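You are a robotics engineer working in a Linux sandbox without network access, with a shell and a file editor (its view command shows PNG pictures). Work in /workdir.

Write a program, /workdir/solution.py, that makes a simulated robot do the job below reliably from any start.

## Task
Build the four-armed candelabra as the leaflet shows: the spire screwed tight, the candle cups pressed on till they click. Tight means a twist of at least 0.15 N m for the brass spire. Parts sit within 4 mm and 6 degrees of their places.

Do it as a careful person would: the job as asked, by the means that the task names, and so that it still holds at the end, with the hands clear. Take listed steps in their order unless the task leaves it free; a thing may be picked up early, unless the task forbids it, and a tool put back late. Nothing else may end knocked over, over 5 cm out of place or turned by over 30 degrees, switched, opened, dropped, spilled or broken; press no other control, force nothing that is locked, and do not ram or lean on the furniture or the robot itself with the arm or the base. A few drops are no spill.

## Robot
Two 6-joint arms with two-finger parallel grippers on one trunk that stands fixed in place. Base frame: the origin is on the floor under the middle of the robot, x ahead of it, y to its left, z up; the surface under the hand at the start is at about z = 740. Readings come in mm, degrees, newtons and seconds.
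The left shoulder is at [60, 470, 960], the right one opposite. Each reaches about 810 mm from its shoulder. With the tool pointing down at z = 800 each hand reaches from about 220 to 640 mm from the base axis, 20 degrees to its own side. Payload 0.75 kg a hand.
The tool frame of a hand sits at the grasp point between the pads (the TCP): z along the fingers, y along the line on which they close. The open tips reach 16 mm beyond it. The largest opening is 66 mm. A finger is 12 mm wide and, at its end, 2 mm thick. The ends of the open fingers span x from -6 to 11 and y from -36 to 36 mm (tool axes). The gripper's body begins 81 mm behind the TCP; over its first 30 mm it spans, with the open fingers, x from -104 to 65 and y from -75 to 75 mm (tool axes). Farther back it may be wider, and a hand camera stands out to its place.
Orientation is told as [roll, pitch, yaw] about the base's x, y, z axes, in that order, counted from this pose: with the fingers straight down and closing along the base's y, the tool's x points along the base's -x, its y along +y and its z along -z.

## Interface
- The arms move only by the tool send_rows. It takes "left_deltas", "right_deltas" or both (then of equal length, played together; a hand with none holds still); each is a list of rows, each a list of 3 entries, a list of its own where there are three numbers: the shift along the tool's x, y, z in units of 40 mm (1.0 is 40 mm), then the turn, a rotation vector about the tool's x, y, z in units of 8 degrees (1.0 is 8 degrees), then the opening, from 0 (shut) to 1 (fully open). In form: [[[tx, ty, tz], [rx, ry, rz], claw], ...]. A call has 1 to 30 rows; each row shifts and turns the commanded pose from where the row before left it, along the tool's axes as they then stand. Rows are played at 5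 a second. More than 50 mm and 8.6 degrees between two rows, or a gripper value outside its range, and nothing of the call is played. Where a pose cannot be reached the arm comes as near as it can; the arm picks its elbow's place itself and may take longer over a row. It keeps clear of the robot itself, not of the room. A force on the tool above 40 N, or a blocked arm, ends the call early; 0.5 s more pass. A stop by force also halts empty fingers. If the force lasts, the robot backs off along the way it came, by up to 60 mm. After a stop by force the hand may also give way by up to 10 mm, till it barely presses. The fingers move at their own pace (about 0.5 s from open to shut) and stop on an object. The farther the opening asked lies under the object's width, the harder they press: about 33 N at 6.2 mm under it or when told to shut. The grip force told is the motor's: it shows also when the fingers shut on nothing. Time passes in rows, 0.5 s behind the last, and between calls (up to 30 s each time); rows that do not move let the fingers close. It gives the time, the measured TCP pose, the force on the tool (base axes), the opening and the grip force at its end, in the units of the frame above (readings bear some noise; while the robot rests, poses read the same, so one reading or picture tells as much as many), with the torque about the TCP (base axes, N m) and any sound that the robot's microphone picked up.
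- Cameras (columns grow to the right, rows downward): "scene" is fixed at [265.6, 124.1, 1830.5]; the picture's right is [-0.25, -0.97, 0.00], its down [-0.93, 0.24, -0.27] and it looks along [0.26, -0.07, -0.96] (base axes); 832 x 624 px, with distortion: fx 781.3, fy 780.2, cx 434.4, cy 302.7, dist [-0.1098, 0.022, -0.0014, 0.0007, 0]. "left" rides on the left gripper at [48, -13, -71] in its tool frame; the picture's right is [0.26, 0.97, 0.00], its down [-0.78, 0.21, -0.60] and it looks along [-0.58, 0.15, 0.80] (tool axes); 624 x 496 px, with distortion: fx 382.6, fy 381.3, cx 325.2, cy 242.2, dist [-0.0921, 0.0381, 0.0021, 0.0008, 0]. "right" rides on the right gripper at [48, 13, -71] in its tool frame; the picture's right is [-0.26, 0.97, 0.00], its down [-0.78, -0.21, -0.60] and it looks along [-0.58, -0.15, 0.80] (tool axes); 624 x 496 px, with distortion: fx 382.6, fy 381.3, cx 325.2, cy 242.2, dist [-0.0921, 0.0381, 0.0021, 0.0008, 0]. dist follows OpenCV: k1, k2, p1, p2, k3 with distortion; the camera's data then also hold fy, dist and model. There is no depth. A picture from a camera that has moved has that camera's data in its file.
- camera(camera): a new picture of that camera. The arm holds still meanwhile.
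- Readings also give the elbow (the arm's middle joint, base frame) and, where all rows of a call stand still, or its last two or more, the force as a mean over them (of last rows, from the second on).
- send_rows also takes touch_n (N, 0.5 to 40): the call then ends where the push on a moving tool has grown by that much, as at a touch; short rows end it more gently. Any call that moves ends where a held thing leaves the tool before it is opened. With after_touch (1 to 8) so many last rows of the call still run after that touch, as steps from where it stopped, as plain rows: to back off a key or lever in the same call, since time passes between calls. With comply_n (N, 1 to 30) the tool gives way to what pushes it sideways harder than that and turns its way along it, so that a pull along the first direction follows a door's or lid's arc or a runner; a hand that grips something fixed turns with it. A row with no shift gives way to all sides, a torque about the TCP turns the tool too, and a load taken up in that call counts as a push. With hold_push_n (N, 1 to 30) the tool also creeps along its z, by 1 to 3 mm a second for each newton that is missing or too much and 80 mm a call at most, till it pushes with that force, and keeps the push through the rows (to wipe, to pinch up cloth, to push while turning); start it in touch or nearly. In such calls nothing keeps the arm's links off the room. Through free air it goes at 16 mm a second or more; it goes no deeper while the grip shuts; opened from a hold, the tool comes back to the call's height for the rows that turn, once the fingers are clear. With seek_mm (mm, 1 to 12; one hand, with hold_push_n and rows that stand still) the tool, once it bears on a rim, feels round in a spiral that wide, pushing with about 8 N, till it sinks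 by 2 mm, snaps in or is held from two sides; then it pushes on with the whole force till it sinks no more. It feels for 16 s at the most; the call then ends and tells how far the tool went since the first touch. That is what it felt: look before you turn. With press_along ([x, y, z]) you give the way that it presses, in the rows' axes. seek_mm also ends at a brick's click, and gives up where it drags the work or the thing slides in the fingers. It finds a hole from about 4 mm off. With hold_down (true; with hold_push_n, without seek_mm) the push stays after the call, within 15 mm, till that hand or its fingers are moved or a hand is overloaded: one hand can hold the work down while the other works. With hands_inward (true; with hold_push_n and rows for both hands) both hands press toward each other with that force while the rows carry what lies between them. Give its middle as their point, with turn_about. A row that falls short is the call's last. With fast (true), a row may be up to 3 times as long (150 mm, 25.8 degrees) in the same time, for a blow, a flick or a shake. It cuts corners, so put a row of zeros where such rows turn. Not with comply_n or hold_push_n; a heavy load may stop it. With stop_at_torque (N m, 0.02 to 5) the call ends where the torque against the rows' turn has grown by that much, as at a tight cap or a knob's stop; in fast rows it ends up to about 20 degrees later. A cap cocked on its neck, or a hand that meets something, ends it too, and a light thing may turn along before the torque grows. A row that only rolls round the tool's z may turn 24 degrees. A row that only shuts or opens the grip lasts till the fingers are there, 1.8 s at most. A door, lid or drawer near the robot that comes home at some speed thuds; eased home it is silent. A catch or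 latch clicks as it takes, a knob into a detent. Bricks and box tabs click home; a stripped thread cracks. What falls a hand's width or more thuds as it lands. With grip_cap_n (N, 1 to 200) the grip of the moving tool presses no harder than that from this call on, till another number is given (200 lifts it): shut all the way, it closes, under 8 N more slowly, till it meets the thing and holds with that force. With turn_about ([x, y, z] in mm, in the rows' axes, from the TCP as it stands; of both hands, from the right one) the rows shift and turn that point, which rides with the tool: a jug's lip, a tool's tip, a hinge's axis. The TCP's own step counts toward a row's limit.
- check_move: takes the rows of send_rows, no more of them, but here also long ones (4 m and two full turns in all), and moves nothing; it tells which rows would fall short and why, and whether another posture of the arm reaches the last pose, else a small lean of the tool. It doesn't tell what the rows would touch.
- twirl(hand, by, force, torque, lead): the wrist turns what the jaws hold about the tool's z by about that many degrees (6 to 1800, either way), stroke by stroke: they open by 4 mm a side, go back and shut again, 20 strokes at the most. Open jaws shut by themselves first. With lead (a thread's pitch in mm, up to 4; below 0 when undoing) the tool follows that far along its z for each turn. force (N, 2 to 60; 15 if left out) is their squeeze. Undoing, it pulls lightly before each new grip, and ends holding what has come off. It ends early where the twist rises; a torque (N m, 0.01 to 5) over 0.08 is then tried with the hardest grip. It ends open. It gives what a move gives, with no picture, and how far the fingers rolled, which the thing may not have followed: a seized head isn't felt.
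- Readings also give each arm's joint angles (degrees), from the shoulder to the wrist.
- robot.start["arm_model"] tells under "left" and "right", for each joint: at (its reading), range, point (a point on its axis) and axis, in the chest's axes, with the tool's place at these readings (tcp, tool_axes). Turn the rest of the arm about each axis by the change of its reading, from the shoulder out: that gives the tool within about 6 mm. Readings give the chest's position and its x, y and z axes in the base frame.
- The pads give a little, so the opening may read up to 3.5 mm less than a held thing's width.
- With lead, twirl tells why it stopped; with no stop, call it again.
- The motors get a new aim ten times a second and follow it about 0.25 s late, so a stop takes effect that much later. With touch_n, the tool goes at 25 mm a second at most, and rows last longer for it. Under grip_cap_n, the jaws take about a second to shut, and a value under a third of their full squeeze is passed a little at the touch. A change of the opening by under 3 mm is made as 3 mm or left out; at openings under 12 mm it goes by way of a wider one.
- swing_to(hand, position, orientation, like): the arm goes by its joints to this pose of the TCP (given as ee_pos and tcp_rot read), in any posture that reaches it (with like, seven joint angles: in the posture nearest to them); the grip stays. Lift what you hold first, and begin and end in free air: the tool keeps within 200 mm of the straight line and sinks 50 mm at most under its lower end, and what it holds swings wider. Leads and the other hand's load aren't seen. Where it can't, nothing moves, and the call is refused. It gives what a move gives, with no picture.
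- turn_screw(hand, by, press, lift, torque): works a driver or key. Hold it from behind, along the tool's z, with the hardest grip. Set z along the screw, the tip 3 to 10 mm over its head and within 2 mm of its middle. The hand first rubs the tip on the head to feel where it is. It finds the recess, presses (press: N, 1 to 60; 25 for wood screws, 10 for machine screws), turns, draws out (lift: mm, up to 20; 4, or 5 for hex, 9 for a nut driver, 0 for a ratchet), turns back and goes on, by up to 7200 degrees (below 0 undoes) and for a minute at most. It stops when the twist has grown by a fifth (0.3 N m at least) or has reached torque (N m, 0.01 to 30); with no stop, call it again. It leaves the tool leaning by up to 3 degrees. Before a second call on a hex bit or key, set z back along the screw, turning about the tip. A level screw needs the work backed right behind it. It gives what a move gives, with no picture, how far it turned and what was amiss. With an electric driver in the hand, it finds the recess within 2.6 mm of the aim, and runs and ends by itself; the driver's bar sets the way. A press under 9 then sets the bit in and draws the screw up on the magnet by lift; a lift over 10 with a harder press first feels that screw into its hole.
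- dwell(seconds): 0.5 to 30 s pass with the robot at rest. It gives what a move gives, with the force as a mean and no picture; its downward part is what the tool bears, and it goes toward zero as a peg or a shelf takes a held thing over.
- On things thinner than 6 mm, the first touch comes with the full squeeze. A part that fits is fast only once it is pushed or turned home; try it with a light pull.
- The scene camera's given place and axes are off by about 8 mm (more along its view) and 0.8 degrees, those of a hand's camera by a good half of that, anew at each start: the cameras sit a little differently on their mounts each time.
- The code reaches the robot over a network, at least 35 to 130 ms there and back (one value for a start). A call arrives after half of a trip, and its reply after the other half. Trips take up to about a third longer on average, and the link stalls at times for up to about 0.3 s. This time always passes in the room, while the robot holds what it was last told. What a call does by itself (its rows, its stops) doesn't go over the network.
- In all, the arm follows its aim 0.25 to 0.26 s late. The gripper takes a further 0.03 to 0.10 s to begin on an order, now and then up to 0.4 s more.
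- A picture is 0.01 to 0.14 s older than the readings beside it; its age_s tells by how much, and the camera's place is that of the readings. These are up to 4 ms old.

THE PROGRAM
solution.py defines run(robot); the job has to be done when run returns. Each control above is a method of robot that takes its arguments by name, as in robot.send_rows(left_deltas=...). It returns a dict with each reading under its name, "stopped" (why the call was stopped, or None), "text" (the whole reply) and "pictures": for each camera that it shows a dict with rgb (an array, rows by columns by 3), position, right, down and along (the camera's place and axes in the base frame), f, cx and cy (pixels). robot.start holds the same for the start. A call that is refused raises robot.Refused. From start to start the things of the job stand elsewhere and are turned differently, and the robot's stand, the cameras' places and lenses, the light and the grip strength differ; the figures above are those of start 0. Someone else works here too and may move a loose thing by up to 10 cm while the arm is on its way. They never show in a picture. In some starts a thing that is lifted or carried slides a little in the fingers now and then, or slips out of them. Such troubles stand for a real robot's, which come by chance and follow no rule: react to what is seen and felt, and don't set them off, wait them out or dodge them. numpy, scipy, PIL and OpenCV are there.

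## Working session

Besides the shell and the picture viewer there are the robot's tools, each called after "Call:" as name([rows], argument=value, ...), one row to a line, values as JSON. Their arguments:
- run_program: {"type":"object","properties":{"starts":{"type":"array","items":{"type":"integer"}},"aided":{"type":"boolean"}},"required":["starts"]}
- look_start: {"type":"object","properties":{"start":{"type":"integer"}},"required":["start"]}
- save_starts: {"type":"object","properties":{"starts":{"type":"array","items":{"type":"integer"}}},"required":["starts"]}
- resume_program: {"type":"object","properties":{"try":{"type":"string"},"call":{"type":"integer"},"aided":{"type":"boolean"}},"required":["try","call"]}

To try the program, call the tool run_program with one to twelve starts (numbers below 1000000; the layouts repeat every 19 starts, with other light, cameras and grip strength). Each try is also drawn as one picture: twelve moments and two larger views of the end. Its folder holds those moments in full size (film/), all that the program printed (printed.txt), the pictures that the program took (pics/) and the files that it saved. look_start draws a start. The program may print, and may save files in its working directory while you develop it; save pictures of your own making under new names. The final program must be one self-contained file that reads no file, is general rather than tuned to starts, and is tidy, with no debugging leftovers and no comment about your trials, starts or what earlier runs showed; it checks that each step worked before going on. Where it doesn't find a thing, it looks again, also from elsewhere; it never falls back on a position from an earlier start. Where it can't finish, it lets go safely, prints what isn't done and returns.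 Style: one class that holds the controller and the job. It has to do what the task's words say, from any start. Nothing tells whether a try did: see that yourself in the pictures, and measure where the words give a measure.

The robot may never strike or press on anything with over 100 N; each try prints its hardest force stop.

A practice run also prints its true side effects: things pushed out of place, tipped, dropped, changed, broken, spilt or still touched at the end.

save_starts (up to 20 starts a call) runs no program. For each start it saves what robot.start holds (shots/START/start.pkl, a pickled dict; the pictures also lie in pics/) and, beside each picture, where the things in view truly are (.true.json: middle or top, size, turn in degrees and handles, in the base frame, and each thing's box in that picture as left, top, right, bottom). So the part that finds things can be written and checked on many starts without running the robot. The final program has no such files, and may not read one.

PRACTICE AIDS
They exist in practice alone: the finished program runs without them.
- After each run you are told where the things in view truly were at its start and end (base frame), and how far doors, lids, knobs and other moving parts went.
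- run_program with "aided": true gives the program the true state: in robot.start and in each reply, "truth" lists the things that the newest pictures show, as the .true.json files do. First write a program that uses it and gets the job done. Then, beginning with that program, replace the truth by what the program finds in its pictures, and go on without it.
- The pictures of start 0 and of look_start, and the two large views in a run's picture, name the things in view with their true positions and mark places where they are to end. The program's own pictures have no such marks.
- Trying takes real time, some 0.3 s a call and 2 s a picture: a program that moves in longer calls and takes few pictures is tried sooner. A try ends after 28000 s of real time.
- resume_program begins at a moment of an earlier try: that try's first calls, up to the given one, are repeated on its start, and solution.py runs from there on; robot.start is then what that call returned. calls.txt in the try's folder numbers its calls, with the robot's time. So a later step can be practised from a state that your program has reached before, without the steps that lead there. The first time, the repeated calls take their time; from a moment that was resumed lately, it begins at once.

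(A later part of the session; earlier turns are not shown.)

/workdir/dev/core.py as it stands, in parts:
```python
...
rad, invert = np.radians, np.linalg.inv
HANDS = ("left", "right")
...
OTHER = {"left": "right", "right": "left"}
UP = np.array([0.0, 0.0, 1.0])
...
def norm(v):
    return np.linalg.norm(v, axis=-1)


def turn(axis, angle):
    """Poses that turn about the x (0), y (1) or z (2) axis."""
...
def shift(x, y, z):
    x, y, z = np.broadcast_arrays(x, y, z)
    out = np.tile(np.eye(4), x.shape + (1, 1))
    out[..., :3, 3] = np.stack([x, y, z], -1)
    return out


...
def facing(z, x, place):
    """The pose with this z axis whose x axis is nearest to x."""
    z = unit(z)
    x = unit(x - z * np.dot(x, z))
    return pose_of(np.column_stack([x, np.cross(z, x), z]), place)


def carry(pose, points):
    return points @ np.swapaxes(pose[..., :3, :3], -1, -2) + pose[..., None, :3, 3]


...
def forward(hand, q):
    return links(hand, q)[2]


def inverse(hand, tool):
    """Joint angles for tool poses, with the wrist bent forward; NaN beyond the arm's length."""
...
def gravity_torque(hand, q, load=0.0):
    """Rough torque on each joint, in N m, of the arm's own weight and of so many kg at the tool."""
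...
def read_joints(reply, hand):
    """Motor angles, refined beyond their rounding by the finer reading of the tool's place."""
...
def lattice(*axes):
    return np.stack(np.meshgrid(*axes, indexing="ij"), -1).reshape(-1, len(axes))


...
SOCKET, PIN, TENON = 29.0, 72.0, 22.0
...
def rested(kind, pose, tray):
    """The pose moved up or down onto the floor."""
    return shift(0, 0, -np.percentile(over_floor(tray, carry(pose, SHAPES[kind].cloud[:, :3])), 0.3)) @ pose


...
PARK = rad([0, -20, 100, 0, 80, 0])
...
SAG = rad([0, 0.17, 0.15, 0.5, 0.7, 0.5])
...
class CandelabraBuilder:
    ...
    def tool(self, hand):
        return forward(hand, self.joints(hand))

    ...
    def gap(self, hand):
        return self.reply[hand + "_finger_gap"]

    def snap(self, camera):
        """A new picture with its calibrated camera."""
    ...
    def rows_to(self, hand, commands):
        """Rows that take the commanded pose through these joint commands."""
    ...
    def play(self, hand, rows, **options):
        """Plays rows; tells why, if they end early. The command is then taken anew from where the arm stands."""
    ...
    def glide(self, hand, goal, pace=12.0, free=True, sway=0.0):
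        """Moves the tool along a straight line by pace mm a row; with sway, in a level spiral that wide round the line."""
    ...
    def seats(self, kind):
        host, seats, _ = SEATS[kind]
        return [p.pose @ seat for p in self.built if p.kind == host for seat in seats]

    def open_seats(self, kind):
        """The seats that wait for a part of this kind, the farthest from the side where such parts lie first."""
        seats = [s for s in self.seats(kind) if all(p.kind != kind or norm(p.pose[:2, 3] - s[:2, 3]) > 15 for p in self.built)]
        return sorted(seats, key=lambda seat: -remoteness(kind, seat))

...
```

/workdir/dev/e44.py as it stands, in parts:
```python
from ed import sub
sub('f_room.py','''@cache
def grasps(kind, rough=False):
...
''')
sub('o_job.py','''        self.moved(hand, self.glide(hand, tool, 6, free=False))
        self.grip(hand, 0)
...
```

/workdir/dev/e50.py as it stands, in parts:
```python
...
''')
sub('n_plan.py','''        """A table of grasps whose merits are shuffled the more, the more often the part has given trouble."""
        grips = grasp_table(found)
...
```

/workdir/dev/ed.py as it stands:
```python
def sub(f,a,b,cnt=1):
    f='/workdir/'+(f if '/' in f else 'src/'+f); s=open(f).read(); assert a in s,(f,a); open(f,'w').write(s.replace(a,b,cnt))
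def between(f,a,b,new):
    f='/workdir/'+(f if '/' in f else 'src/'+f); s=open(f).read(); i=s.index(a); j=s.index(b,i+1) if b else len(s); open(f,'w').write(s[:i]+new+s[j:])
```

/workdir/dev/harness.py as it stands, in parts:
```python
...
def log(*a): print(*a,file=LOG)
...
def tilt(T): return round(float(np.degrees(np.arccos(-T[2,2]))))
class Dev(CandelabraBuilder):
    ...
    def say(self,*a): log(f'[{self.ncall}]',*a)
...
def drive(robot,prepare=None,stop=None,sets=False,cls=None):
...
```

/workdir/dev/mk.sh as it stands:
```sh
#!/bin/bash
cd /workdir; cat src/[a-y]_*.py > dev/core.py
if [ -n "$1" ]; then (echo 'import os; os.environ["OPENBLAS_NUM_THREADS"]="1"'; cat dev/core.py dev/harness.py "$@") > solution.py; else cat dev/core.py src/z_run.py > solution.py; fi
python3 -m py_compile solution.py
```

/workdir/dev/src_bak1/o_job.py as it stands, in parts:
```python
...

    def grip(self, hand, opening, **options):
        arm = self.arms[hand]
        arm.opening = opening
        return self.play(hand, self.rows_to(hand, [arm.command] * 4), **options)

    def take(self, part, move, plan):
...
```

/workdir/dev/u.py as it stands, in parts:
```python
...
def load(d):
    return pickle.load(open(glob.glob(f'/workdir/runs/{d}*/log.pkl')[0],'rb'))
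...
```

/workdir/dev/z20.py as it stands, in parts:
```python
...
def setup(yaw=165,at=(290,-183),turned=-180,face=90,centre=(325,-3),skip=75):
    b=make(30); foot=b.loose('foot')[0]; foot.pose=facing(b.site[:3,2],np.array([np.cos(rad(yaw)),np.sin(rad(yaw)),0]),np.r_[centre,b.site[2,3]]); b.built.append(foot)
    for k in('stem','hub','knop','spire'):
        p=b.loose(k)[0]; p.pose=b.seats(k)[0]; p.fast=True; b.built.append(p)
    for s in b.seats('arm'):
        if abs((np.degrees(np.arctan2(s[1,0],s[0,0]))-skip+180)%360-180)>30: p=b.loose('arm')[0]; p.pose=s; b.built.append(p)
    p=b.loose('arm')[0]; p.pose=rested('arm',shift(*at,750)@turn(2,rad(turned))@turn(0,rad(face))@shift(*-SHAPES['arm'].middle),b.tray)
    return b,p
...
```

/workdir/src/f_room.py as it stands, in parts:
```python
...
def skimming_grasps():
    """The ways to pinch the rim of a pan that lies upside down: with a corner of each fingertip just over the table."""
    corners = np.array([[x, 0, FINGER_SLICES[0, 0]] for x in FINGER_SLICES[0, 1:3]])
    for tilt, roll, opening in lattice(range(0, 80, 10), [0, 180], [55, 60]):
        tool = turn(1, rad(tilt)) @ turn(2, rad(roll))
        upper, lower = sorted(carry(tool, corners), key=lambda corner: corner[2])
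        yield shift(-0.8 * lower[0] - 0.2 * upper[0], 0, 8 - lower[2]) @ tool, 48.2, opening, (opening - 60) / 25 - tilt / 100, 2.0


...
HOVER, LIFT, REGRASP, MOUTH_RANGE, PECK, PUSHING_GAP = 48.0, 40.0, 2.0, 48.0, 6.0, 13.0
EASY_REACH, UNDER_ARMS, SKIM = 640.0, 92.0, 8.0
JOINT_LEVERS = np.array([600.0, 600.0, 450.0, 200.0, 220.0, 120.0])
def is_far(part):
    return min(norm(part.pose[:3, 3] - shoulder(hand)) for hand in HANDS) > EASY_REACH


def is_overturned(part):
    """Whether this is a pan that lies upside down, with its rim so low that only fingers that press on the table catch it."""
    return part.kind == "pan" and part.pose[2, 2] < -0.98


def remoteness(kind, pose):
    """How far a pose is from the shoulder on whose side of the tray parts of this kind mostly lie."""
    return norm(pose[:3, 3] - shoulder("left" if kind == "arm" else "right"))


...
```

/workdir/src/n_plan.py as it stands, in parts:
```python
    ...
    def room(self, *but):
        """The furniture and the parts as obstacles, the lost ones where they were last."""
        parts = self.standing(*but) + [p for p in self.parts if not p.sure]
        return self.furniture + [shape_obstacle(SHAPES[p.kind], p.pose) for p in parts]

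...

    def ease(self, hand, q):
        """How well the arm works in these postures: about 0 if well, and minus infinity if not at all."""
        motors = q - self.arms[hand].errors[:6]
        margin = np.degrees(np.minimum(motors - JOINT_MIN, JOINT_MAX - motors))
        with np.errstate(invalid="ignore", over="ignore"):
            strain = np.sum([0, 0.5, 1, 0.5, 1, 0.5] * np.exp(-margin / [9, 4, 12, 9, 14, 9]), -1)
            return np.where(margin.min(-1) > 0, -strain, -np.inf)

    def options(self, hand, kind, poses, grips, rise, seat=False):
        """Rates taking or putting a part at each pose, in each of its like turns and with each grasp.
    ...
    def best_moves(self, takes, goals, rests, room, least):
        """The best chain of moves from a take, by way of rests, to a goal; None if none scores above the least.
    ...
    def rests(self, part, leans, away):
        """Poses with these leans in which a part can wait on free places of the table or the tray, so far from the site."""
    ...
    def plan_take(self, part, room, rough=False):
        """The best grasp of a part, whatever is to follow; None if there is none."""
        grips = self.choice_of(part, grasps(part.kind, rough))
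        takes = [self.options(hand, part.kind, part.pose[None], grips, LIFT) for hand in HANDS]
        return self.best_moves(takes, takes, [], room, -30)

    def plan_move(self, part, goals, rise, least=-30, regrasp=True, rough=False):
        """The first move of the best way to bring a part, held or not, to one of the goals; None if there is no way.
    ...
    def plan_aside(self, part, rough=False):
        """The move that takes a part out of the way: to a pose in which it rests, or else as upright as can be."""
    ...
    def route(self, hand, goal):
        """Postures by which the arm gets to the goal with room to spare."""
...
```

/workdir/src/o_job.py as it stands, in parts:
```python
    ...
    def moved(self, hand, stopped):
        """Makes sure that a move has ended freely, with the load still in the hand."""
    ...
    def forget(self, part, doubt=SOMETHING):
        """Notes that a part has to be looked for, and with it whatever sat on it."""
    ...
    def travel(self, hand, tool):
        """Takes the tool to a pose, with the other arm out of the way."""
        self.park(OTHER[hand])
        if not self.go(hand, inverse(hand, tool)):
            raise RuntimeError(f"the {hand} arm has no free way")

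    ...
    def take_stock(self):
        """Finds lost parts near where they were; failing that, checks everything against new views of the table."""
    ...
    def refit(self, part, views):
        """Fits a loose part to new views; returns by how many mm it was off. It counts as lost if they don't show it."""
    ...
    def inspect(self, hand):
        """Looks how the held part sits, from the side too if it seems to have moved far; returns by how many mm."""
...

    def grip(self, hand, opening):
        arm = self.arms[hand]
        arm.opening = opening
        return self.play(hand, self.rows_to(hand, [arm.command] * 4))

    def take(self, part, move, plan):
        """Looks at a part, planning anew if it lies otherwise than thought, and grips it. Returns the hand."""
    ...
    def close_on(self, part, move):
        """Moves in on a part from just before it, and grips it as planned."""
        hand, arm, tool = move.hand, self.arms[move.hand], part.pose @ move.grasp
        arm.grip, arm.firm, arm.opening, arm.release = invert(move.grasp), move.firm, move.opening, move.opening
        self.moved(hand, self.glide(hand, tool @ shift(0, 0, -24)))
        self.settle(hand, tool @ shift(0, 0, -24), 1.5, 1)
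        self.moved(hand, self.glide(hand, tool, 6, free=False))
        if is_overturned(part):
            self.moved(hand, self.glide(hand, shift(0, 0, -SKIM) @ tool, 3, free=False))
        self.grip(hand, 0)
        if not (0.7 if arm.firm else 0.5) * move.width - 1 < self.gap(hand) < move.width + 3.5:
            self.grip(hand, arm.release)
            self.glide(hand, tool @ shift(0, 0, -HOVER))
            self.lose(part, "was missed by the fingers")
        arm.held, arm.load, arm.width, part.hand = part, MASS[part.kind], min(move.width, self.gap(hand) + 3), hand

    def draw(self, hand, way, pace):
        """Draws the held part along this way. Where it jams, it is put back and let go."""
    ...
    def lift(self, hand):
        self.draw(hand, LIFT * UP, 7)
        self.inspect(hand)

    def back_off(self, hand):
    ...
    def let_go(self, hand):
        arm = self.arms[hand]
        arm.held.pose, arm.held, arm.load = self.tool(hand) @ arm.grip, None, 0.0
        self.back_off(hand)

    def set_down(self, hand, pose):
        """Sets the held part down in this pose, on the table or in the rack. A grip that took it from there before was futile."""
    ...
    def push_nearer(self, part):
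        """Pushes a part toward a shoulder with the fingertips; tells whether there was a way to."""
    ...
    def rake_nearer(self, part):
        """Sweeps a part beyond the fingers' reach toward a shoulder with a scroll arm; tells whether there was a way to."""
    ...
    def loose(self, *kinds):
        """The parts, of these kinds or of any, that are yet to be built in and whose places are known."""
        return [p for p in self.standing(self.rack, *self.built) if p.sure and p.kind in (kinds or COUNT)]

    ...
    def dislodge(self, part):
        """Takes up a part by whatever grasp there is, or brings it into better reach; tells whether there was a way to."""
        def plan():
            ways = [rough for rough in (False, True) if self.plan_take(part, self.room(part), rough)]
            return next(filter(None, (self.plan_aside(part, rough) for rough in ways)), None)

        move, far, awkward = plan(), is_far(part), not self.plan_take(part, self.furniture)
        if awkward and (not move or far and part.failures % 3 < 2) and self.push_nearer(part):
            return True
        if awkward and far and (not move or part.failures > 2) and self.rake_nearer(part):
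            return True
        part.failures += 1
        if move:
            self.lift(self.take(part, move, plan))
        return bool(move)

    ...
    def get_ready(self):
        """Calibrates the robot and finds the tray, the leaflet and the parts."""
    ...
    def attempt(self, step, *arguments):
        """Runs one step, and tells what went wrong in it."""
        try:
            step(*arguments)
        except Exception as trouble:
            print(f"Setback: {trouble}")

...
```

```bash
cd /workdir/dev; cat > z25.py <<'EOF'
import pickle,glob,numpy as np
from core import *
np.set_printoptions(precision=1,suppress=True,linewidth=200)
for run,items in (('044_start3',[(89,'right'),(117,'right'),(147,'right'),(166,'right'),(195,'right'),(224,'right')]),('044_start7',[(118,'left'),(138,'left')])):
    L=pickle.load(open(f'/workdir/runs/{run}/log.pkl','rb')); calls={c[0]:c for c in L['calls']}
    for n,h in items:
        e=L['arms'][h].errors; print(run,n)
        for k in range(n-2,n+2):
            if k not in calls: continue
            _,ctl,a,r,qs=calls[k]; q=read_joints(r,h); cmd=qs[h][1]
            def tip(q):
                T=forward(h,q+e[:6]+np.tanh(gravity_torque(h,q)/0.05)*np.r_[0,0,0,e[6:8],0]); g=r[h+'_finger_gap']
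                P=carry(T,np.array([[x,s*g/2,15.5] for s in(1,-1) for x in(-1.5,8)])); return P[:,2].reshape(2,2).min(1)-740,P.mean(0)[:2]
            print('  ',k,'tips',*tip(q),'cmd',tip(cmd+SAG*gravity_torque(h,q))[0],'gap',r[h+'_finger_gap'],'F',r[h+'_wrist_force'],r.get(h+'_mean force'),r[h+'_grip_force'],(r['stopped'] or '')[:50])
EOF
python z25.py
```

```text
044_start3 89
   87 tips [2.9 1.6] [ 296.2 -220.2] cmd [-1.6 -3.6] gap 59.5 F [0.9, -0.7, 2.0] [0.88, -0.35, 3.15] 0.2 
   88 tips [2.1 0.9] [ 296.9 -219.5] cmd [-7.9 -9.1] gap 57.4 F [-10.7, -10.6, 23.0] [-11.54, -10.48, 24.11] 0.0 
   89 tips [1.2 1. ] [ 300.5 -215.6] cmd [-8. -9.] gap 45.1 F [-2.0, -1.8, 20.4] [-4.9, -3.91, 19.92] 29.8 
   90 tips [23.8 23.8] [ 299.9 -214.5] cmd [47. 47.] gap 0.0 F [-0.5, 1.6, 0.8] None 21.1 stopped in row 4 (right hand): the held thing left
044_start3 117
   115 tips [2.1 2.8] [ 301.1 -218.3] cmd [-2.8 -2.6] gap 59.8 F [2.5, 0.7, 1.7] [2.02, 0.51, 3.23] 0.1 
   116 tips [1.5 2.4] [ 301.6 -218.1] cmd [-10.7 -10.6] gap 60.8 F [0.4, -4.6, 22.5] [0.1, -4.45, 22.09] 1.9 
   117 tips [3.4 3.7] [ 299.3 -221.5] cmd [-10.7 -10.6] gap 43.9 F [-1.6, -0.8, 5.0] [-1.03, -6.51, 24.37] 30.5 stopped in row 1 (right hand): the force on the to
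   118 tips [42.3 42.3] [ 299.  -223.6] cmd [48.7 48.7] gap 0.0 F [-0.9, -0.5, -4.8] [0.04, 0.03, -5.38] 23.7 
044_start3 147
   145 tips [2.8 2.8] [ 297.  -215.1] cmd [-1.5 -2.2] gap 60.0 F [1.5, -0.3, 3.5] [2.35, -0.12, 3.05] 0.0 
   146 tips [1.7 1.9] [ 297.8 -214.4] cmd [-8.9 -8.9] gap 60.8 F [-4.2, -6.7, 19.0] [-5.53, -8.02, 19.98] 2.1 
   147 tips [1.8 1.9] [ 298.2 -213.7] cmd [-8.9 -8.9] gap 44.9 F [-4.3, -6.4, 16.8] [-4.67, -5.89, 17.99] 30.4 
   148 tips [41.6 41.7] [ 295.5 -212.3] cmd [44.9 45.1] gap 44.9 F [4.9, 1.3, -7.0] [5.04, 1.83, -6.69] 29.8 
044_start3 166
   164 tips [2.  2.2] [ 299.3 -217.4] cmd [-3.6 -3.8] gap 54.8 F [1.2, 4.2, 3.5] [0.58, 3.08, 3.31] 0.0 
   165 tips [2.  2.1] [ 299.7 -217.4] cmd [-10.8 -10.7] gap 55.0 F [-5.2, -5.5, 16.9] [-4.29, -4.75, 15.69] 0.8 
   166 tips [1.8 1.9] [ 298.7 -217.3] cmd [-10.8 -10.7] gap 45.4 F [-6.7, -5.2, 18.1] [-6.27, -5.62, 17.25] 29.3 
   167 tips [22.8 22.8] [ 299.1 -217.1] cmd [45.9 45.9] gap 0.0 F [-0.5, 0.4, 1.3] None 21.0 stopped in row 4 (right hand): the held thing left
044_start3 195
   193 tips [1.9 1.8] [ 308.6 -217.5] cmd [-3.3 -3.7] gap 59.7 F [-0.3, 2.9, 3.9] [0.25, 2.52, 3.81] 0.1 
   194 tips [1.8 1.9] [ 309.  -217.1] cmd [-10.6 -10.5] gap 60.1 F [-4.8, -6.8, 18.1] [-4.38, -6.63, 17.55] 1.4 
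   195 tips [1.7 1.8] [ 307.5 -217. ] cmd [-10.6 -10.5] gap 44.7 F [-6.4, -6.9, 17.9] [-5.29, -6.72, 17.53] 29.5 
   196 tips [34.8 34.8] [ 307.3 -216.3] cmd [45.4 45.4] gap 0.0 F [-0.3, 0.2, 0.7] None 21.7 stopped in row 5 (right hand): the held thing left
044_start3 224
   222 tips [1.8 1.8] [ 307.9 -216. ] cmd [-3.5 -3.9] gap 59.8 F [-0.2, 2.0, 4.2] [0.15, 1.9, 3.32] 0.1 
   223 tips [1.7 1.6] [ 308.1 -216. ] cmd [-10.8 -11. ] gap 60.0 F [-6.7, -7.3, 16.6] [-6.83, -7.27, 17.81] 0.5 
   224 tips [1.7 1.7] [ 308.1 -215.6] cmd [-10.9 -11. ] gap 44.9 F [-5.8, -6.4, 17.6] [-6.51, -6.56, 17.49] 30.4 
   225 tips [42.1 42. ] [ 308.9 -215.1] cmd [45.6 45.7] gap 44.9 F [4.1, 8.2, -5.0] [3.71, 7.67, -5.59] 30.3 
044_start7 118
   116 tips [11.2 11.1] [545.9   3.8] cmd [1.3 1. ] gap 59.8 F [-11.5, 10.7, 3.6] [-12.75, 11.63, 4.75] 0.1 
   117 tips [11.4 11.2] [548.6   0.5] cmd [-5.9 -6.8] gap 59.8 F [-11.8, 11.2, 9.5] [-11.86, 10.79, 8.41] 0.1 
   118 tips [11.3 11.2] [550.7   1.1] cmd [-6.  -6.7] gap 44.9 F [-5.3, 6.1, 7.2] [-5.72, 5.57, 6.16] 29.7 
   119 tips [51.2 51.4] [549.    0.2] cmd [64.8 65.2] gap 44.9 F [1.0, 0.5, -5.8] [0.25, 0.87, -5.39] 29.9 
044_start7 138
   136 tips [11.2 11.4] [546.8   2.8] cmd [1.8 2.2] gap 59.8 F [-10.2, 11.6, 3.9] [-9.76, 10.43, 3.63] 0.1 
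   137 tips [11.6 11.5] [550.    0.4] cmd [-5.3 -5.1] gap 60.2 F [-9.2, 9.1, 8.1] [-9.15, 9.95, 8.23] 0.4 
   138 tips [14.9 14.6] [556.1   1.9] cmd [-5.3 -5.2] gap 43.2 F [-2.4, 3.2, 7.5] [-4.61, 5.73, 8.11] 29.0 
   139 tips [31.8 31.8] [556.2   3.2] cmd [63.6 63.6] gap 0.0 F [1.9, -1.6, -0.8] None 23.5 stopped in row 3 (left hand): the held thing left 
```

```bash
cd /workdir/dev; cat > e45.py <<'EOF'
from ed import sub
sub('f_room.py','lattice(range(0, 80, 10), [0, 180], [55, 60])','lattice(range(0, 60, 5), [0, 180], [55, 60])')
sub('f_room.py','EASY_REACH, UNDER_ARMS, SKIM = 640.0, 92.0, 8.0','EASY_REACH, UNDER_ARMS, SKIM, GENTLE_GRIP, FULL_GRIP = 640.0, 92.0, 4.0, 8, 200')
sub('o_job.py','''    def grip(self, hand, opening):
        arm = self.arms[hand]
        arm.opening = opening
        return self.play(hand, self.rows_to(hand, [arm.command] * 4))
''','''    def grip(self, hand, opening, **options):
        arm = self.arms[hand]
        arm.opening = opening
        return self.play(hand, self.rows_to(hand, [arm.command] * 4), **options)
''')
sub('o_job.py','''            self.moved(hand, self.glide(hand, shift(0, 0, -SKIM) @ tool, 3, free=False))
        self.grip(hand, 0)
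''','''            self.moved(hand, self.glide(hand, shift(0, 0, -SKIM) @ tool, 3, free=False))
        self.grip(hand, 0, grip_cap_n=GENTLE_GRIP if is_overturned(part) else FULL_GRIP)
''')
sub('o_job.py','''        self.draw(hand, LIFT * UP, 7)
        self.inspect(hand)
''','''        """Lifts the part that has just been gripped; from under the scroll arms, the way the hand came."""
        self.draw(hand, LIFT * UP if self.headroom(self.arms[hand].held) else -HOVER * self.tool(hand)[:3, 2], 7)
        self.inspect(hand)
''')
sub('n_plan.py','''    def ease(self, hand, q):''','''    def headroom(self, part):
        """How far a loose part is to be lifted straight up: not at all if it lies low under the scroll arms."""
        arms = [p for p in self.built if p.kind == "arm" and p.pose[2, 3] > part.pose[2, 3] + 80]
        return LIFT * all(norm((p.pose @ shift(PIN / 2, 0, 0) - part.pose)[:2, 3]) > UNDER_ARMS for p in arms)

    def ease(self, hand, q):''')
sub('n_plan.py','''        takes = [self.options(hand, part.kind, part.pose[None], grips, LIFT) for hand in HANDS]
        return self.best_moves(takes, takes''','''        takes = [self.options(hand, part.kind, part.pose[None], grips, self.headroom(part)) for hand in HANDS]
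        return self.best_moves(takes, takes''')
sub('n_plan.py','''        takes = [self.options(hand, part.kind, part.pose[None], grips, LIFT) for hand in HANDS]
        fits =''','''        takes = [self.options(hand, part.kind, part.pose[None], grips, self.headroom(part)) for hand in HANDS]
        fits =''')
sub('o_job.py','''        move, far, awkward = plan(), is_far(part), not self.plan_take(part, self.furniture)
        if awkward and (not move or far and part.failures % 3 < 2) and self.push_nearer(part):
            return True
        if awkward and far and (not move or part.failures > 2) and self.rake_nearer(part):
            return True
''','''        move, far = plan(), is_far(part) and not is_overturned(part)
        if (not move or far and part.failures % 3 < 2) and not self.plan_take(part, self.furniture):
            if self.push_nearer(part) or far and (not move or part.failures > 2) and self.rake_nearer(part):
                return True
''')
EOF
python e45.py; cd ..
cat > dev/flip.py <<'EOF'

def run(robot):
    def prep(b):
        global grasps, GENTLE_GRIP
        b.get_ready(); G=grasps
        p=None
        for cand in sorted(b.loose('pan'),key=lambda q:remoteness('pan',q.pose)):
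            for lean,h in product((115,),(25,)):
                poses=shift(0,0,h)@b.rests(cand,[lean,-lean],180); poses=poses[poses[:,0,3]<380]; plan=lambda:b.plan_move(cand,poses,None,regrasp=False); m=plan()
                if m: break
            if not m: continue
            b.say('FLIP',lean,h); hand=b.take(cand,m,plan); b.lift(hand); m=plan()
            b.set_down(hand,m.end); b.forget(cand); b.take_stock(); b.say('after flip',cand.pose[:3,3],cand.pose[:3,2])
            if cand.pose[2,2]<-.9: p=cand; break
        b.headroom=lambda part:0
        for cap,t in [(8,40),(8,20),(14,40),(4,40),(8,35),(14,25),(4,25),(8,50),(14,45),(4,35),(8,5),(200,40),(8,40),(14,35),(4,45)]:
            if time.time()-b.t0>290: break
            GENTLE_GRIP=cap
            grasps=lambda k,r=False,t=t:[g for g in skimming_grasps() if abs(180-tilt(g[0])-t)<3] if k=='pan' else G(k,r)
            pose=p.pose
            try:
                plan=lambda:b.plan_take(p,b.room(p),True); m=plan(); b.say('TILT',t,'CAP',cap,bool(m),p.pose[:3,3],p.pose[:3,2])
                if not m: continue
                hand=m.hand; b.travel(hand,p.pose@m.grasp@shift(0,0,-HOVER)); b.refit(p,[b.snap(hand)]); p.pose=pose=rested('pan',facing(-b.tray[:3,2],p.pose[:3,0],p.pose[:3,3]),b.tray)
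                b.close_on(p,m); b.say('  gripped',b.gap(hand),b.reply[hand+'_grip_force'],b.reply[hand+'_wrist_force']); T=b.tool(hand)
                b.draw(hand,-HOVER*b.tool(hand)[:3,2],7); b.moved(hand,b.glide(hand,b.tool(hand)@shift(0,0,-20)@turn(1,rad(15)),30)); b.say('  LIFTED',b.gap(hand))
                b.moved(hand,b.glide(hand,shift(0,0,1)@T,8)); b.let_go(hand); p.pose=pose
            except RuntimeError as e:
                b.say('FAILED',e)
                for h in HANDS:
                    if b.arms[h].held: b.let_go(h)
                p.pose,p.sure,b.doubt,p.failures=pose,True,0,0
        grasps=G; GENTLE_GRIP=8
        for _ in range(3):
            if p.pose[2,2]>0 or time.time()-b.t0>330: break
            b.attempt(b.dislodge,p)
            for h in HANDS:
                if b.arms[h].held: b.attempt(b.put_aside,h); raise SystemExit
            p.sure=True; b.doubt=0; p.pose=pose
        raise SystemExit
    drive(robot,prep)
EOF
bash dev/mk.sh dev/flip.py
```

```text
(no output)
```

```bash
cd /workdir/dev; cat > e46.py <<'EOF'
from ed import sub
sub('n_plan.py','- part.pose)[:2, 3]) > UNDER_ARMS for p in arms)','- part.pose)[:2, 3]) > PIN for p in arms)')
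EOF
python e46.py; cd ..; bash dev/mk.sh dev/flip.py; cd dev; cat > z23.py <<'EOF'
from z20 import *
b,p=setup(yaw=-99,centre=(331,0),skip=0); p.pose=b.open_seats('arm')[0]; b.built.append(p); pan=b.loose('pan')[0]
q=b.loose('pan')[1]; q.pose=min(b.seats('pan'),key=lambda s:-s[0,3]); b.built.append(q)
t=time.time()
for at in [(314,-101),(274,-74),(345,100),(425,-15),(245,10),(270,70)]:
    pan.pose=rested('pan',shift(*at,750)@turn(0,np.pi),b.tray); m=b.plan_take(pan,b.room(pan),True)
    a=m and at==(314,-101) and b.plan_aside(pan,True)
    r=None
    if m:
        b.arms[m.hand].q=PARK.copy(); b.arms[OTHER[m.hand]].q=PARK.copy(); r=b.route(m.hand,inverse(m.hand,pan.pose@m.grasp@shift(0,0,-HOVER)))
    print(at,b.headroom(pan),m and (m.hand,round(m.score,1),tilt(pan.pose@m.grasp)),'route',r is not None,'aside',a and (a.hand,tilt(pan.pose@a.grasp),180-tilt(a.end),tilt(a.end@a.grasp)),f'{time.time()-t:.0f}',flush=True)
EOF
(nice timeout 120 python z23.py > z23.out 2>&1 &)
```

```text
(no output)
```

Call:
run_program(starts=[3,12], aided=true)

```text
start 3: the program ran to its end; ended at 529 s after 247 calls; force stops 0; side effects: none; picture: runs/045_start3/film.png
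truly, at the start (base frame, mm): candelabra foot middle [481.0, -72.0, 845.0], turned 119.0 degrees; baluster stem middle [484.0, 359.0, 773.0], turned 86.0 degrees; four-way hub middle [623.0, 227.0, 772.0], turned 99.0 degrees; copper knop middle [549.0, 145.0, 769.0], turned -1.0 degrees; scroll arm middle [466.0, 308.0, 794.0], turned -178.0 degrees; drip pan middle [450.0, -208.0, 765.0], turned -88.0 degrees; scroll arm middle [588.0, 330.0, 760.0], turned 19.0 degrees; drip pan middle [453.0, -298.0, 765.0], turned -88.0 degrees; scroll arm middle [389.0, 224.0, 757.0], turned 98.0 degrees; drip pan middle [535.0, -205.0, 765.0], turned -88.0 degrees; scroll arm middle [390.0, 71.0, 755.0], turned -5.0 degrees; drip pan middle [538.0, -295.0, 765.0], turned -88.0 degrees; brass spire middle [536.0, 60.0, 762.0], turned 100.0 degrees; candle cup middle [676.0, -138.0, 752.0], turned 5.0 degrees; candle cup middle [640.0, -55.0, 765.0], turned 175.0 degrees; candle cup middle [626.0, -313.0, 765.0], turned 11.0 degrees
truly, at the end (base frame, mm): candelabra foot middle [481.0, -72.0, 845.0], turned 119.0 degrees; baluster stem middle [484.0, 359.0, 773.0], turned 86.0 degrees; four-way hub middle [623.0, 227.0, 772.0], turned 99.0 degrees; copper knop middle [549.0, 145.0, 769.0], turned -1.0 degrees; scroll arm middle [466.0, 308.0, 794.0], turned -178.0 degrees; drip pan middle [450.0, -208.0, 765.0], turned -88.0 degrees; scroll arm middle [588.0, 330.0, 760.0], turned 19.0 degrees; drip pan middle [306.0, -214.0, 745.0], turned -120.0 degrees; scroll arm middle [389.0, 224.0, 757.0], turned 98.0 degrees; drip pan middle [535.0, -205.0, 765.0], turned -88.0 degrees; scroll arm middle [390.0, 71.0, 755.0], turned -5.0 degrees; drip pan middle [538.0,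 -295.0, 765.0], turned -88.0 degrees; brass spire middle [536.0, 60.0, 762.0], turned 100.0 degrees; candle cup middle [676.0, -138.0, 752.0], turned 5.0 degrees; candle cup middle [640.0, -55.0, 765.0], turned 175.0 degrees; candle cup middle [626.0, -313.0, 765.0], turned 11.0 degrees

start 12: the program ran to its end; ended at 181 s after 71 calls; force stops 0; side effects: cd pan1 is still touched; picture: runs/045_start12/film.png
truly, at the start (base frame, mm): candelabra foot middle [436.0, 34.0, 845.0], turned 74.0 degrees; baluster stem middle [423.0, 419.0, 759.0], turned -6.0 degrees; four-way hub middle [606.0, 231.0, 772.0], turned -45.0 degrees; copper knop middle [635.0, 29.0, 769.0], turned -121.0 degrees; scroll arm middle [414.0, 307.0, 757.0], turned -25.0 degrees; drip pan middle [451.0, -194.0, 765.0], turned -90.0 degrees; scroll arm middle [578.0, 342.0, 755.0], turned 76.0 degrees; drip pan middle [451.0, -284.0, 765.0], turned -90.0 degrees; scroll arm middle [483.0, 221.0, 794.0], turned -180.0 degrees; drip pan middle [536.0, -194.0, 765.0], turned -90.0 degrees; scroll arm middle [483.0, 171.0, 794.0], turned -180.0 degrees; drip pan middle [536.0, -284.0, 765.0], turned -90.0 degrees; brass spire middle [580.0, 93.0, 762.0], turned -132.0 degrees; candle cup middle [562.0, 34.0, 765.0], turned -104.0 degrees; candle cup middle [541.0, -126.0, 765.0], turned 82.0 degrees; candle cup middle [611.0, -312.0, 765.0], turned -73.0 degrees
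truly, at the end (base frame, mm): candelabra foot middle [436.0, 34.0, 845.0], turned 74.0 degrees; baluster stem middle [423.0, 419.0, 759.0], turned -6.0 degrees; four-way hub middle [606.0, 231.0, 772.0], turned -45.0 degrees; copper knop middle [635.0, 29.0, 769.0], turned -122.0 degrees; scroll arm middle [414.0, 307.0, 757.0], turned -25.0 degrees; drip pan middle [451.0, -194.0, 765.0], turned -90.0 degrees; scroll arm middle [578.0, 342.0, 755.0], turned 76.0 degrees; drip pan middle [451.0, -283.0, 808.0], turned -92.0 degrees; scroll arm middle [483.0, 221.0, 794.0], turned -180.0 degrees; drip pan middle [536.0, -194.0, 765.0], turned -90.0 degrees; scroll arm middle [483.0, 171.0, 794.0], turned -180.0 degrees; drip pan middle [536.0, -284.0, 765.0], turned -90.0 degrees; brass spire middle [580.0, 93.0, 762.0], turned -132.0 degrees; candle cup middle [562.0, 34.0, 765.0], turned -104.0 degrees; candle cup middle [541.0, -126.0, 765.0], turned 82.0 degrees; candle cup middle [611.0, -312.0, 765.0], turned -73.0 degrees
```

```bash
cd /workdir; cat dev/z23.out; for r in runs/045*; do echo == $r; cut -c1-200 $r/log.txt | grep -v "^\[[0-9]*\]   refit\|anchor\|let go"; done
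```

```text
(314, -101) 0.0 ('right', np.float64(-1.3), 40) route True aside ('right', 40, 70, 112) 13
(274, -74) 0.0 None route False aside None 15
(345, 100) 0.0 ('left', np.float64(-1.5), 40) route True aside False 17
(425, -15) 0.0 ('right', np.float64(-2.1), 55) route True aside False 21
(245, 10) 0.0 None route False aside None 24
(270, 70) 0.0 ('left', np.float64(-1.1), 50) route True aside False 26
== runs/045_start12
[45] calib 638
[45] search 19 (0.7,) 31s knop[633  29 751] foot[434  33 750] arm[554 308 761] hub[603 230 750] arm[382 330 752] pan[ 535 -283  758] pan[ 535 -193  758] pan[ 450 -284  758] pan[ 450 -194  758] spire[6
[62] search 26 (0.62,) 16s cup[ 722 -346  746] missing {}
[62] FLIP 115 25
[62] take pan [ 450. -284.  758.] right tilt 40 at [-4.  7. 14.] w 46.8 score -0.9 seat t=155
[69]   gripped 44.7
[71]   held pan gap 44.7 moved 4.6 sup 0.49/136 max 0.49  [ 0.3  0.  -3.4][-0.1  3.4 -0.1]
Traceback (most recent call last):
  File "solution.py", line 2596, in drive
    if prepare: prepare(b)
                ~~~~~~~^^^
  File "solution.py", line 2613, in prep
    b.set_down(hand,m.end); b.forget(cand); b.take_stock(); b.say('after flip',cand.pose[:3,3],cand.pose[:3,2])
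                    ^^^^^
AttributeError: 'NoneType' object has no attribute 'end'

[71] END built 0 faults [] t=173 cpu=75
== runs/045_start3
[45] calib 631
[45] search 19 (0.7,) 28s knop[552 142 753] foot[483 -74 753] cup[624 -65 761] pan[ 537 -297  760] pan[ 535 -207  760] pan[ 450 -209  760] cup[ 671 -123  750] spire[565  47 766] arm[357  84 748] pan[ 
[45] FLIP 115 25
[45] take pan [ 452. -299.  760.] right tilt 40 at [ 3. -9. 16.] w 47.3 score -1.8 seat t=95
[52]   gripped 45.4
[54]   held pan gap 45.4 moved 1.3 sup 0.50/133 max 0.50  [ 0.5  0.3 -0.6][-0.6  1.  -0.1]
[54]   set down [ 287. -197.  789.] tool 76 lean 115
[56]   held pan gap 45.4 moved 0.2 sup 0.51/136 max 0.51  [ 0.1  0.1 -0. ][-0.  -0.2  0.1]
[61] STOCK 1
[79] search 7 (0.75,) 1s pan[ 308 -228  751] missing {}
[79] after flip [ 308.3 -227.8  750.6] [-0.  0. -1.]
[79] TILT 40 CAP 8 True [ 308.3 -227.8  750.6] [-0.  0. -1.]
[86]   gripped 45.9 7.3 [-4.1, 0.0, 11.2]
[88]   LIFTED 45.9
[92] TILT 20 CAP 8 True [ 308.1 -227.4  749.7] [ 0. -0. -1.]
[98]   gripped 47.2 6.9 [-1.5, 0.6, 18.0]
[99]    STOP send_rows stopped in row 4 (right hand): the held thing left the tool; the commanded pose is now the measured one
[102] FAILED the pan has slipped out
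[102] TILT 40 CAP 14 True [ 306.8 -228.4  749.7] [ 0. -0. -1.]
[110]   gripped 45.1 11.6 [0.7, -2.2, 12.2]
[112]   LIFTED 44.9
[116] TILT 40 CAP 4 True [ 305.4 -229.   749.7] [ 0. -0. -1.]
[125] FAILED the pan was missed by the fingers
[125] TILT 35 CAP 8 True [ 302.8 -229.5  749.7] [ 0. -0. -1.]
[131]   gripped 46.0 4.9 [-5.0, -1.8, 12.5]
[132]    STOP send_rows stopped in row 4 (right hand): the held thing left the tool; the commanded pose is now the measured one
[135] FAILED the pan has slipped out
[135] TILT 25 CAP 14 True [ 302.9 -229.1  749.7] [ 0. -0. -1.]
[142]   gripped 45.6 14.9 [-1.2, 3.2, 14.1]
[143]    STOP send_rows stopped in row 4 (right hand): the held thing left the tool; the commanded pose is now the measured one
[146] FAILED the pan has slipped out
[146] TILT 25 CAP 4 True [ 301.6 -230.3  749.7] [ 0. -0. -1.]
[155] FAILED the pan was missed by the fingers
[155] TILT 50 CAP 8 True [ 303.8 -229.2  749.7] [ 0. -0. -1.]
[162]   gripped 46.9 7.0 [-0.1, -3.0, 11.5]
[163]    STOP send_rows stopped in row 4 (right hand): the held thing left the tool; the commanded pose is now the measured one
[166] FAILED the pan has slipped out
[166] TILT 45 CAP 14 True [ 303.7 -229.2  749.7] [ 0. -0. -1.]
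[173]   gripped 45.0 14.3 [-6.5, -3.8, 12.5]
[175]   LIFTED 45.0
[179] TILT 35 CAP 4 True [ 304.6 -231.8  749.7] [ 0. -0. -1.]
[187] FAILED the pan was missed by the fingers
[187] TILT 5 CAP 8 True [ 306.7 -230.6  749.7] [ 0. -0. -1.]
[194]   gripped 45.8 6.0 [-1.1, -1.5, 12.0]
[196]   LIFTED 45.8
[200] TILT 40 CAP 200 True [ 306.8 -230.2  749.7] [ 0. -0. -1.]
[206]   gripped 45.4 30.5 [3.4, -1.8, 13.7]
[208]   LIFTED 45.1
[212] take pan [ 305. -229.  750.] right tilt 40 at [ 2. 10. -5.] w 48.2 score -1.5 seat t=305
[222]   gripped 45.8
[223]    STOP send_rows stopped in row 4 (right hand): the held thing left the tool; the commanded pose is now the measured one
[226] TROUBLE the pan has slipped out | dislodge lift draw moved
[226] take pan [ 305. -229.  750.] right tilt 40 at [ 2. 10. -5.] w 48.2 score -1.5 seat t=331
[238]   gripped 45.4
[240]   held pan gap 45.4 moved 1.4 sup 0.48/140 max 0.48  [-1.   0.2  0.1][-0.3  1.8 -0. ]
[240]   set down [ 294. -204.  763.] tool 52 lean 90
[242]   held pan gap 45.4 moved 0.3 sup 0.57/142 max 0.61  [0.1 0.1 0. ][ 0.1 -0.6  0.2]
[247] END built 0 faults [] t=373 cpu=89
```

```bash
cd /workdir/dev; cat > e47.py <<'EOF'
from ed import sub
sub('f_room.py','EASY_REACH, UNDER_ARMS, SKIM, GENTLE_GRIP, FULL_GRIP = 640.0, 92.0, 4.0, 8, 200','EASY_REACH, UNDER_ARMS, SKIM = 640.0, 92.0, 4.0')
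sub('f_room.py','(opening - 60) / 25 - tilt / 100, 2.0','(opening - 60) / 25, 4.0')
sub('o_job.py','def grip(self, hand, opening, **options):','def grip(self, hand, opening):')
sub('o_job.py','[arm.command] * 4), **options)','[arm.command] * 4))')
sub('o_job.py','self.grip(hand, 0, grip_cap_n=GENTLE_GRIP if is_overturned(part) else FULL_GRIP)','self.grip(hand, 0)')
EOF
python e47.py; cd ..; bash dev/mk.sh; python dev/unused.py; cd dev; sed -i 's/for at in \[.*\]:/for at in [(274,-74),(245,10),(260,-20),(240,-40)]:/; s/a=m and at==(314,-101) and/a=m and at==(274,-74) and/' z23.py; (timeout 50 python z23.py > z23.out 2>&1 &); timeout 70 python sim.py 3; cat z23.out; cd ..; diff dev/clean_043.py solution.py
```

```text
unused top ['run']
unused methods ['__init__']
unused in fit {'offset'}
unread attrs ['pixel', 'owner']
max line 143 lines 2428 over130 12
The candelabra is built.
3 69s clear arm stem:l0.7 | hub:l-0.4 | knop:l0.6 | spire:l-3.2 >(290,140) spire:l-0.5 | arm:r-1.5P | arm:l-0.6P | arm:l-4.3P >(507,306U) arm:l-0.6P | arm:l-3.0P >(507,306U) arm:l-0.1 | pan:r0.7 | pan:r0.8 | pan:r0.9 | pan:r0.9 | cup:r-0.0 | cup:r-0.0 | cup:r-1.8 >(326,-284) cup:r0.7 | SHOVE cup r [   4. -154.   -0.] 40 cup:r-0.4 |
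(274, -74) 0.0 None route False aside None 3
(245, 10) 0.0 None route False aside None 5
(260, -20) 0.0 None route False aside None 8
(240, -40) 0.0 None route False aside None 10
984a985,993
> def skimming_grasps():
>     """The ways to pinch the rim of a pan that lies upside down: with a corner of each fingertip just over the table."""
>     corners = np.array([[x, 0, FINGER_SLICES[0, 0]] for x in FINGER_SLICES[0, 1:3]])
>     for tilt, roll, opening in lattice(range(0, 60, 5), [0, 180], [55, 60]):
>         tool = turn(1, rad(tilt)) @ turn(2, rad(roll))
>         upper, lower = sorted(carry(tool, corners), key=lambda corner: corner[2])
>         yield shift(-0.8 * lower[0] - 0.2 * upper[0], 0, 8 - lower[2]) @ tool, 48.2, opening, (opening - 60) / 25, 4.0
> 
> 
988c997
<     shape, found = SHAPES[kind], []
---
>     shape, found = SHAPES[kind], list(skimming_grasps()) if kind == "pan" and rough else []
1040c1049
< EASY_REACH, UNDER_ARMS = 640.0, 92.0
---
> EASY_REACH, UNDER_ARMS, SKIM = 640.0, 92.0, 4.0
1047a1057,1061
> def is_overturned(part):
>     """Whether this is a pan that lies upside down, with its rim so low that only fingers that press on the table catch it."""
>     return part.kind == "pan" and part.pose[2, 2] < -0.98
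> 
> 
1330a1345,1349
>     def headroom(self, part):
>         """How far a loose part is to be lifted straight up: not at all if it lies low under the scroll arms."""
>         arms = [p for p in self.built if p.kind == "arm" and p.pose[2, 3] > part.pose[2, 3] + 80]
>         return LIFT * all(norm((p.pose @ shift(PIN / 2, 0, 0) - part.pose)[:2, 3]) > PIN for p in arms)
> 
1440c1459
<         takes = [self.options(hand, part.kind, part.pose[None], grips, LIFT) for hand in HANDS]
---
>         takes = [self.options(hand, part.kind, part.pose[None], grips, self.headroom(part)) for hand in HANDS]
1450c1469
<         takes = [self.options(hand, part.kind, part.pose[None], grips, LIFT) for hand in HANDS]
---
>         takes = [self.options(hand, part.kind, part.pose[None], grips, self.headroom(part)) for hand in HANDS]
1882a1902,1903
>         if is_overturned(part):
>             self.moved(hand, self.glide(hand, shift(0, 0, -SKIM) @ tool, 3, free=False))
1900c1921,1922
<         self.draw(hand, LIFT * UP, 7)
---
>         """Lifts the part that has just been gripped; from under the scroll arms, the way the hand came."""
>         self.draw(hand, LIFT * UP if self.headroom(self.arms[hand].held) else -HOVER * self.tool(hand)[:3, 2], 7)
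2257,2261c2279,2282
<         move, far, awkward = plan(), is_far(part), not self.plan_take(part, self.furniture)
<         if awkward and (not move or far and part.failures % 3 < 2) and self.push_nearer(part):
<             return True
<         if awkward and far and (not move or part.failures > 2) and self.rake_nearer(part):
<             return True
---
>         move, far = plan(), is_far(part) and not is_overturned(part)
>         if (not move or far and part.failures % 3 < 2) and not self.plan_take(part, self.furniture):
>             if self.push_nearer(part) or far and (not move or part.failures > 2) and self.rake_nearer(part):
>                 return True
```

```bash
cd /workdir; cp solution.py dev/clean_046.py; cp -r src dev/src_bak8; grep -c "open(" solution.py; tail -5 solution.py
```

```text
0
        print("Not done: " + "; ".join(self.faults) if self.faults else "The candelabra is built.")


def run(robot):
    CandelabraBuilder(robot).build()
```

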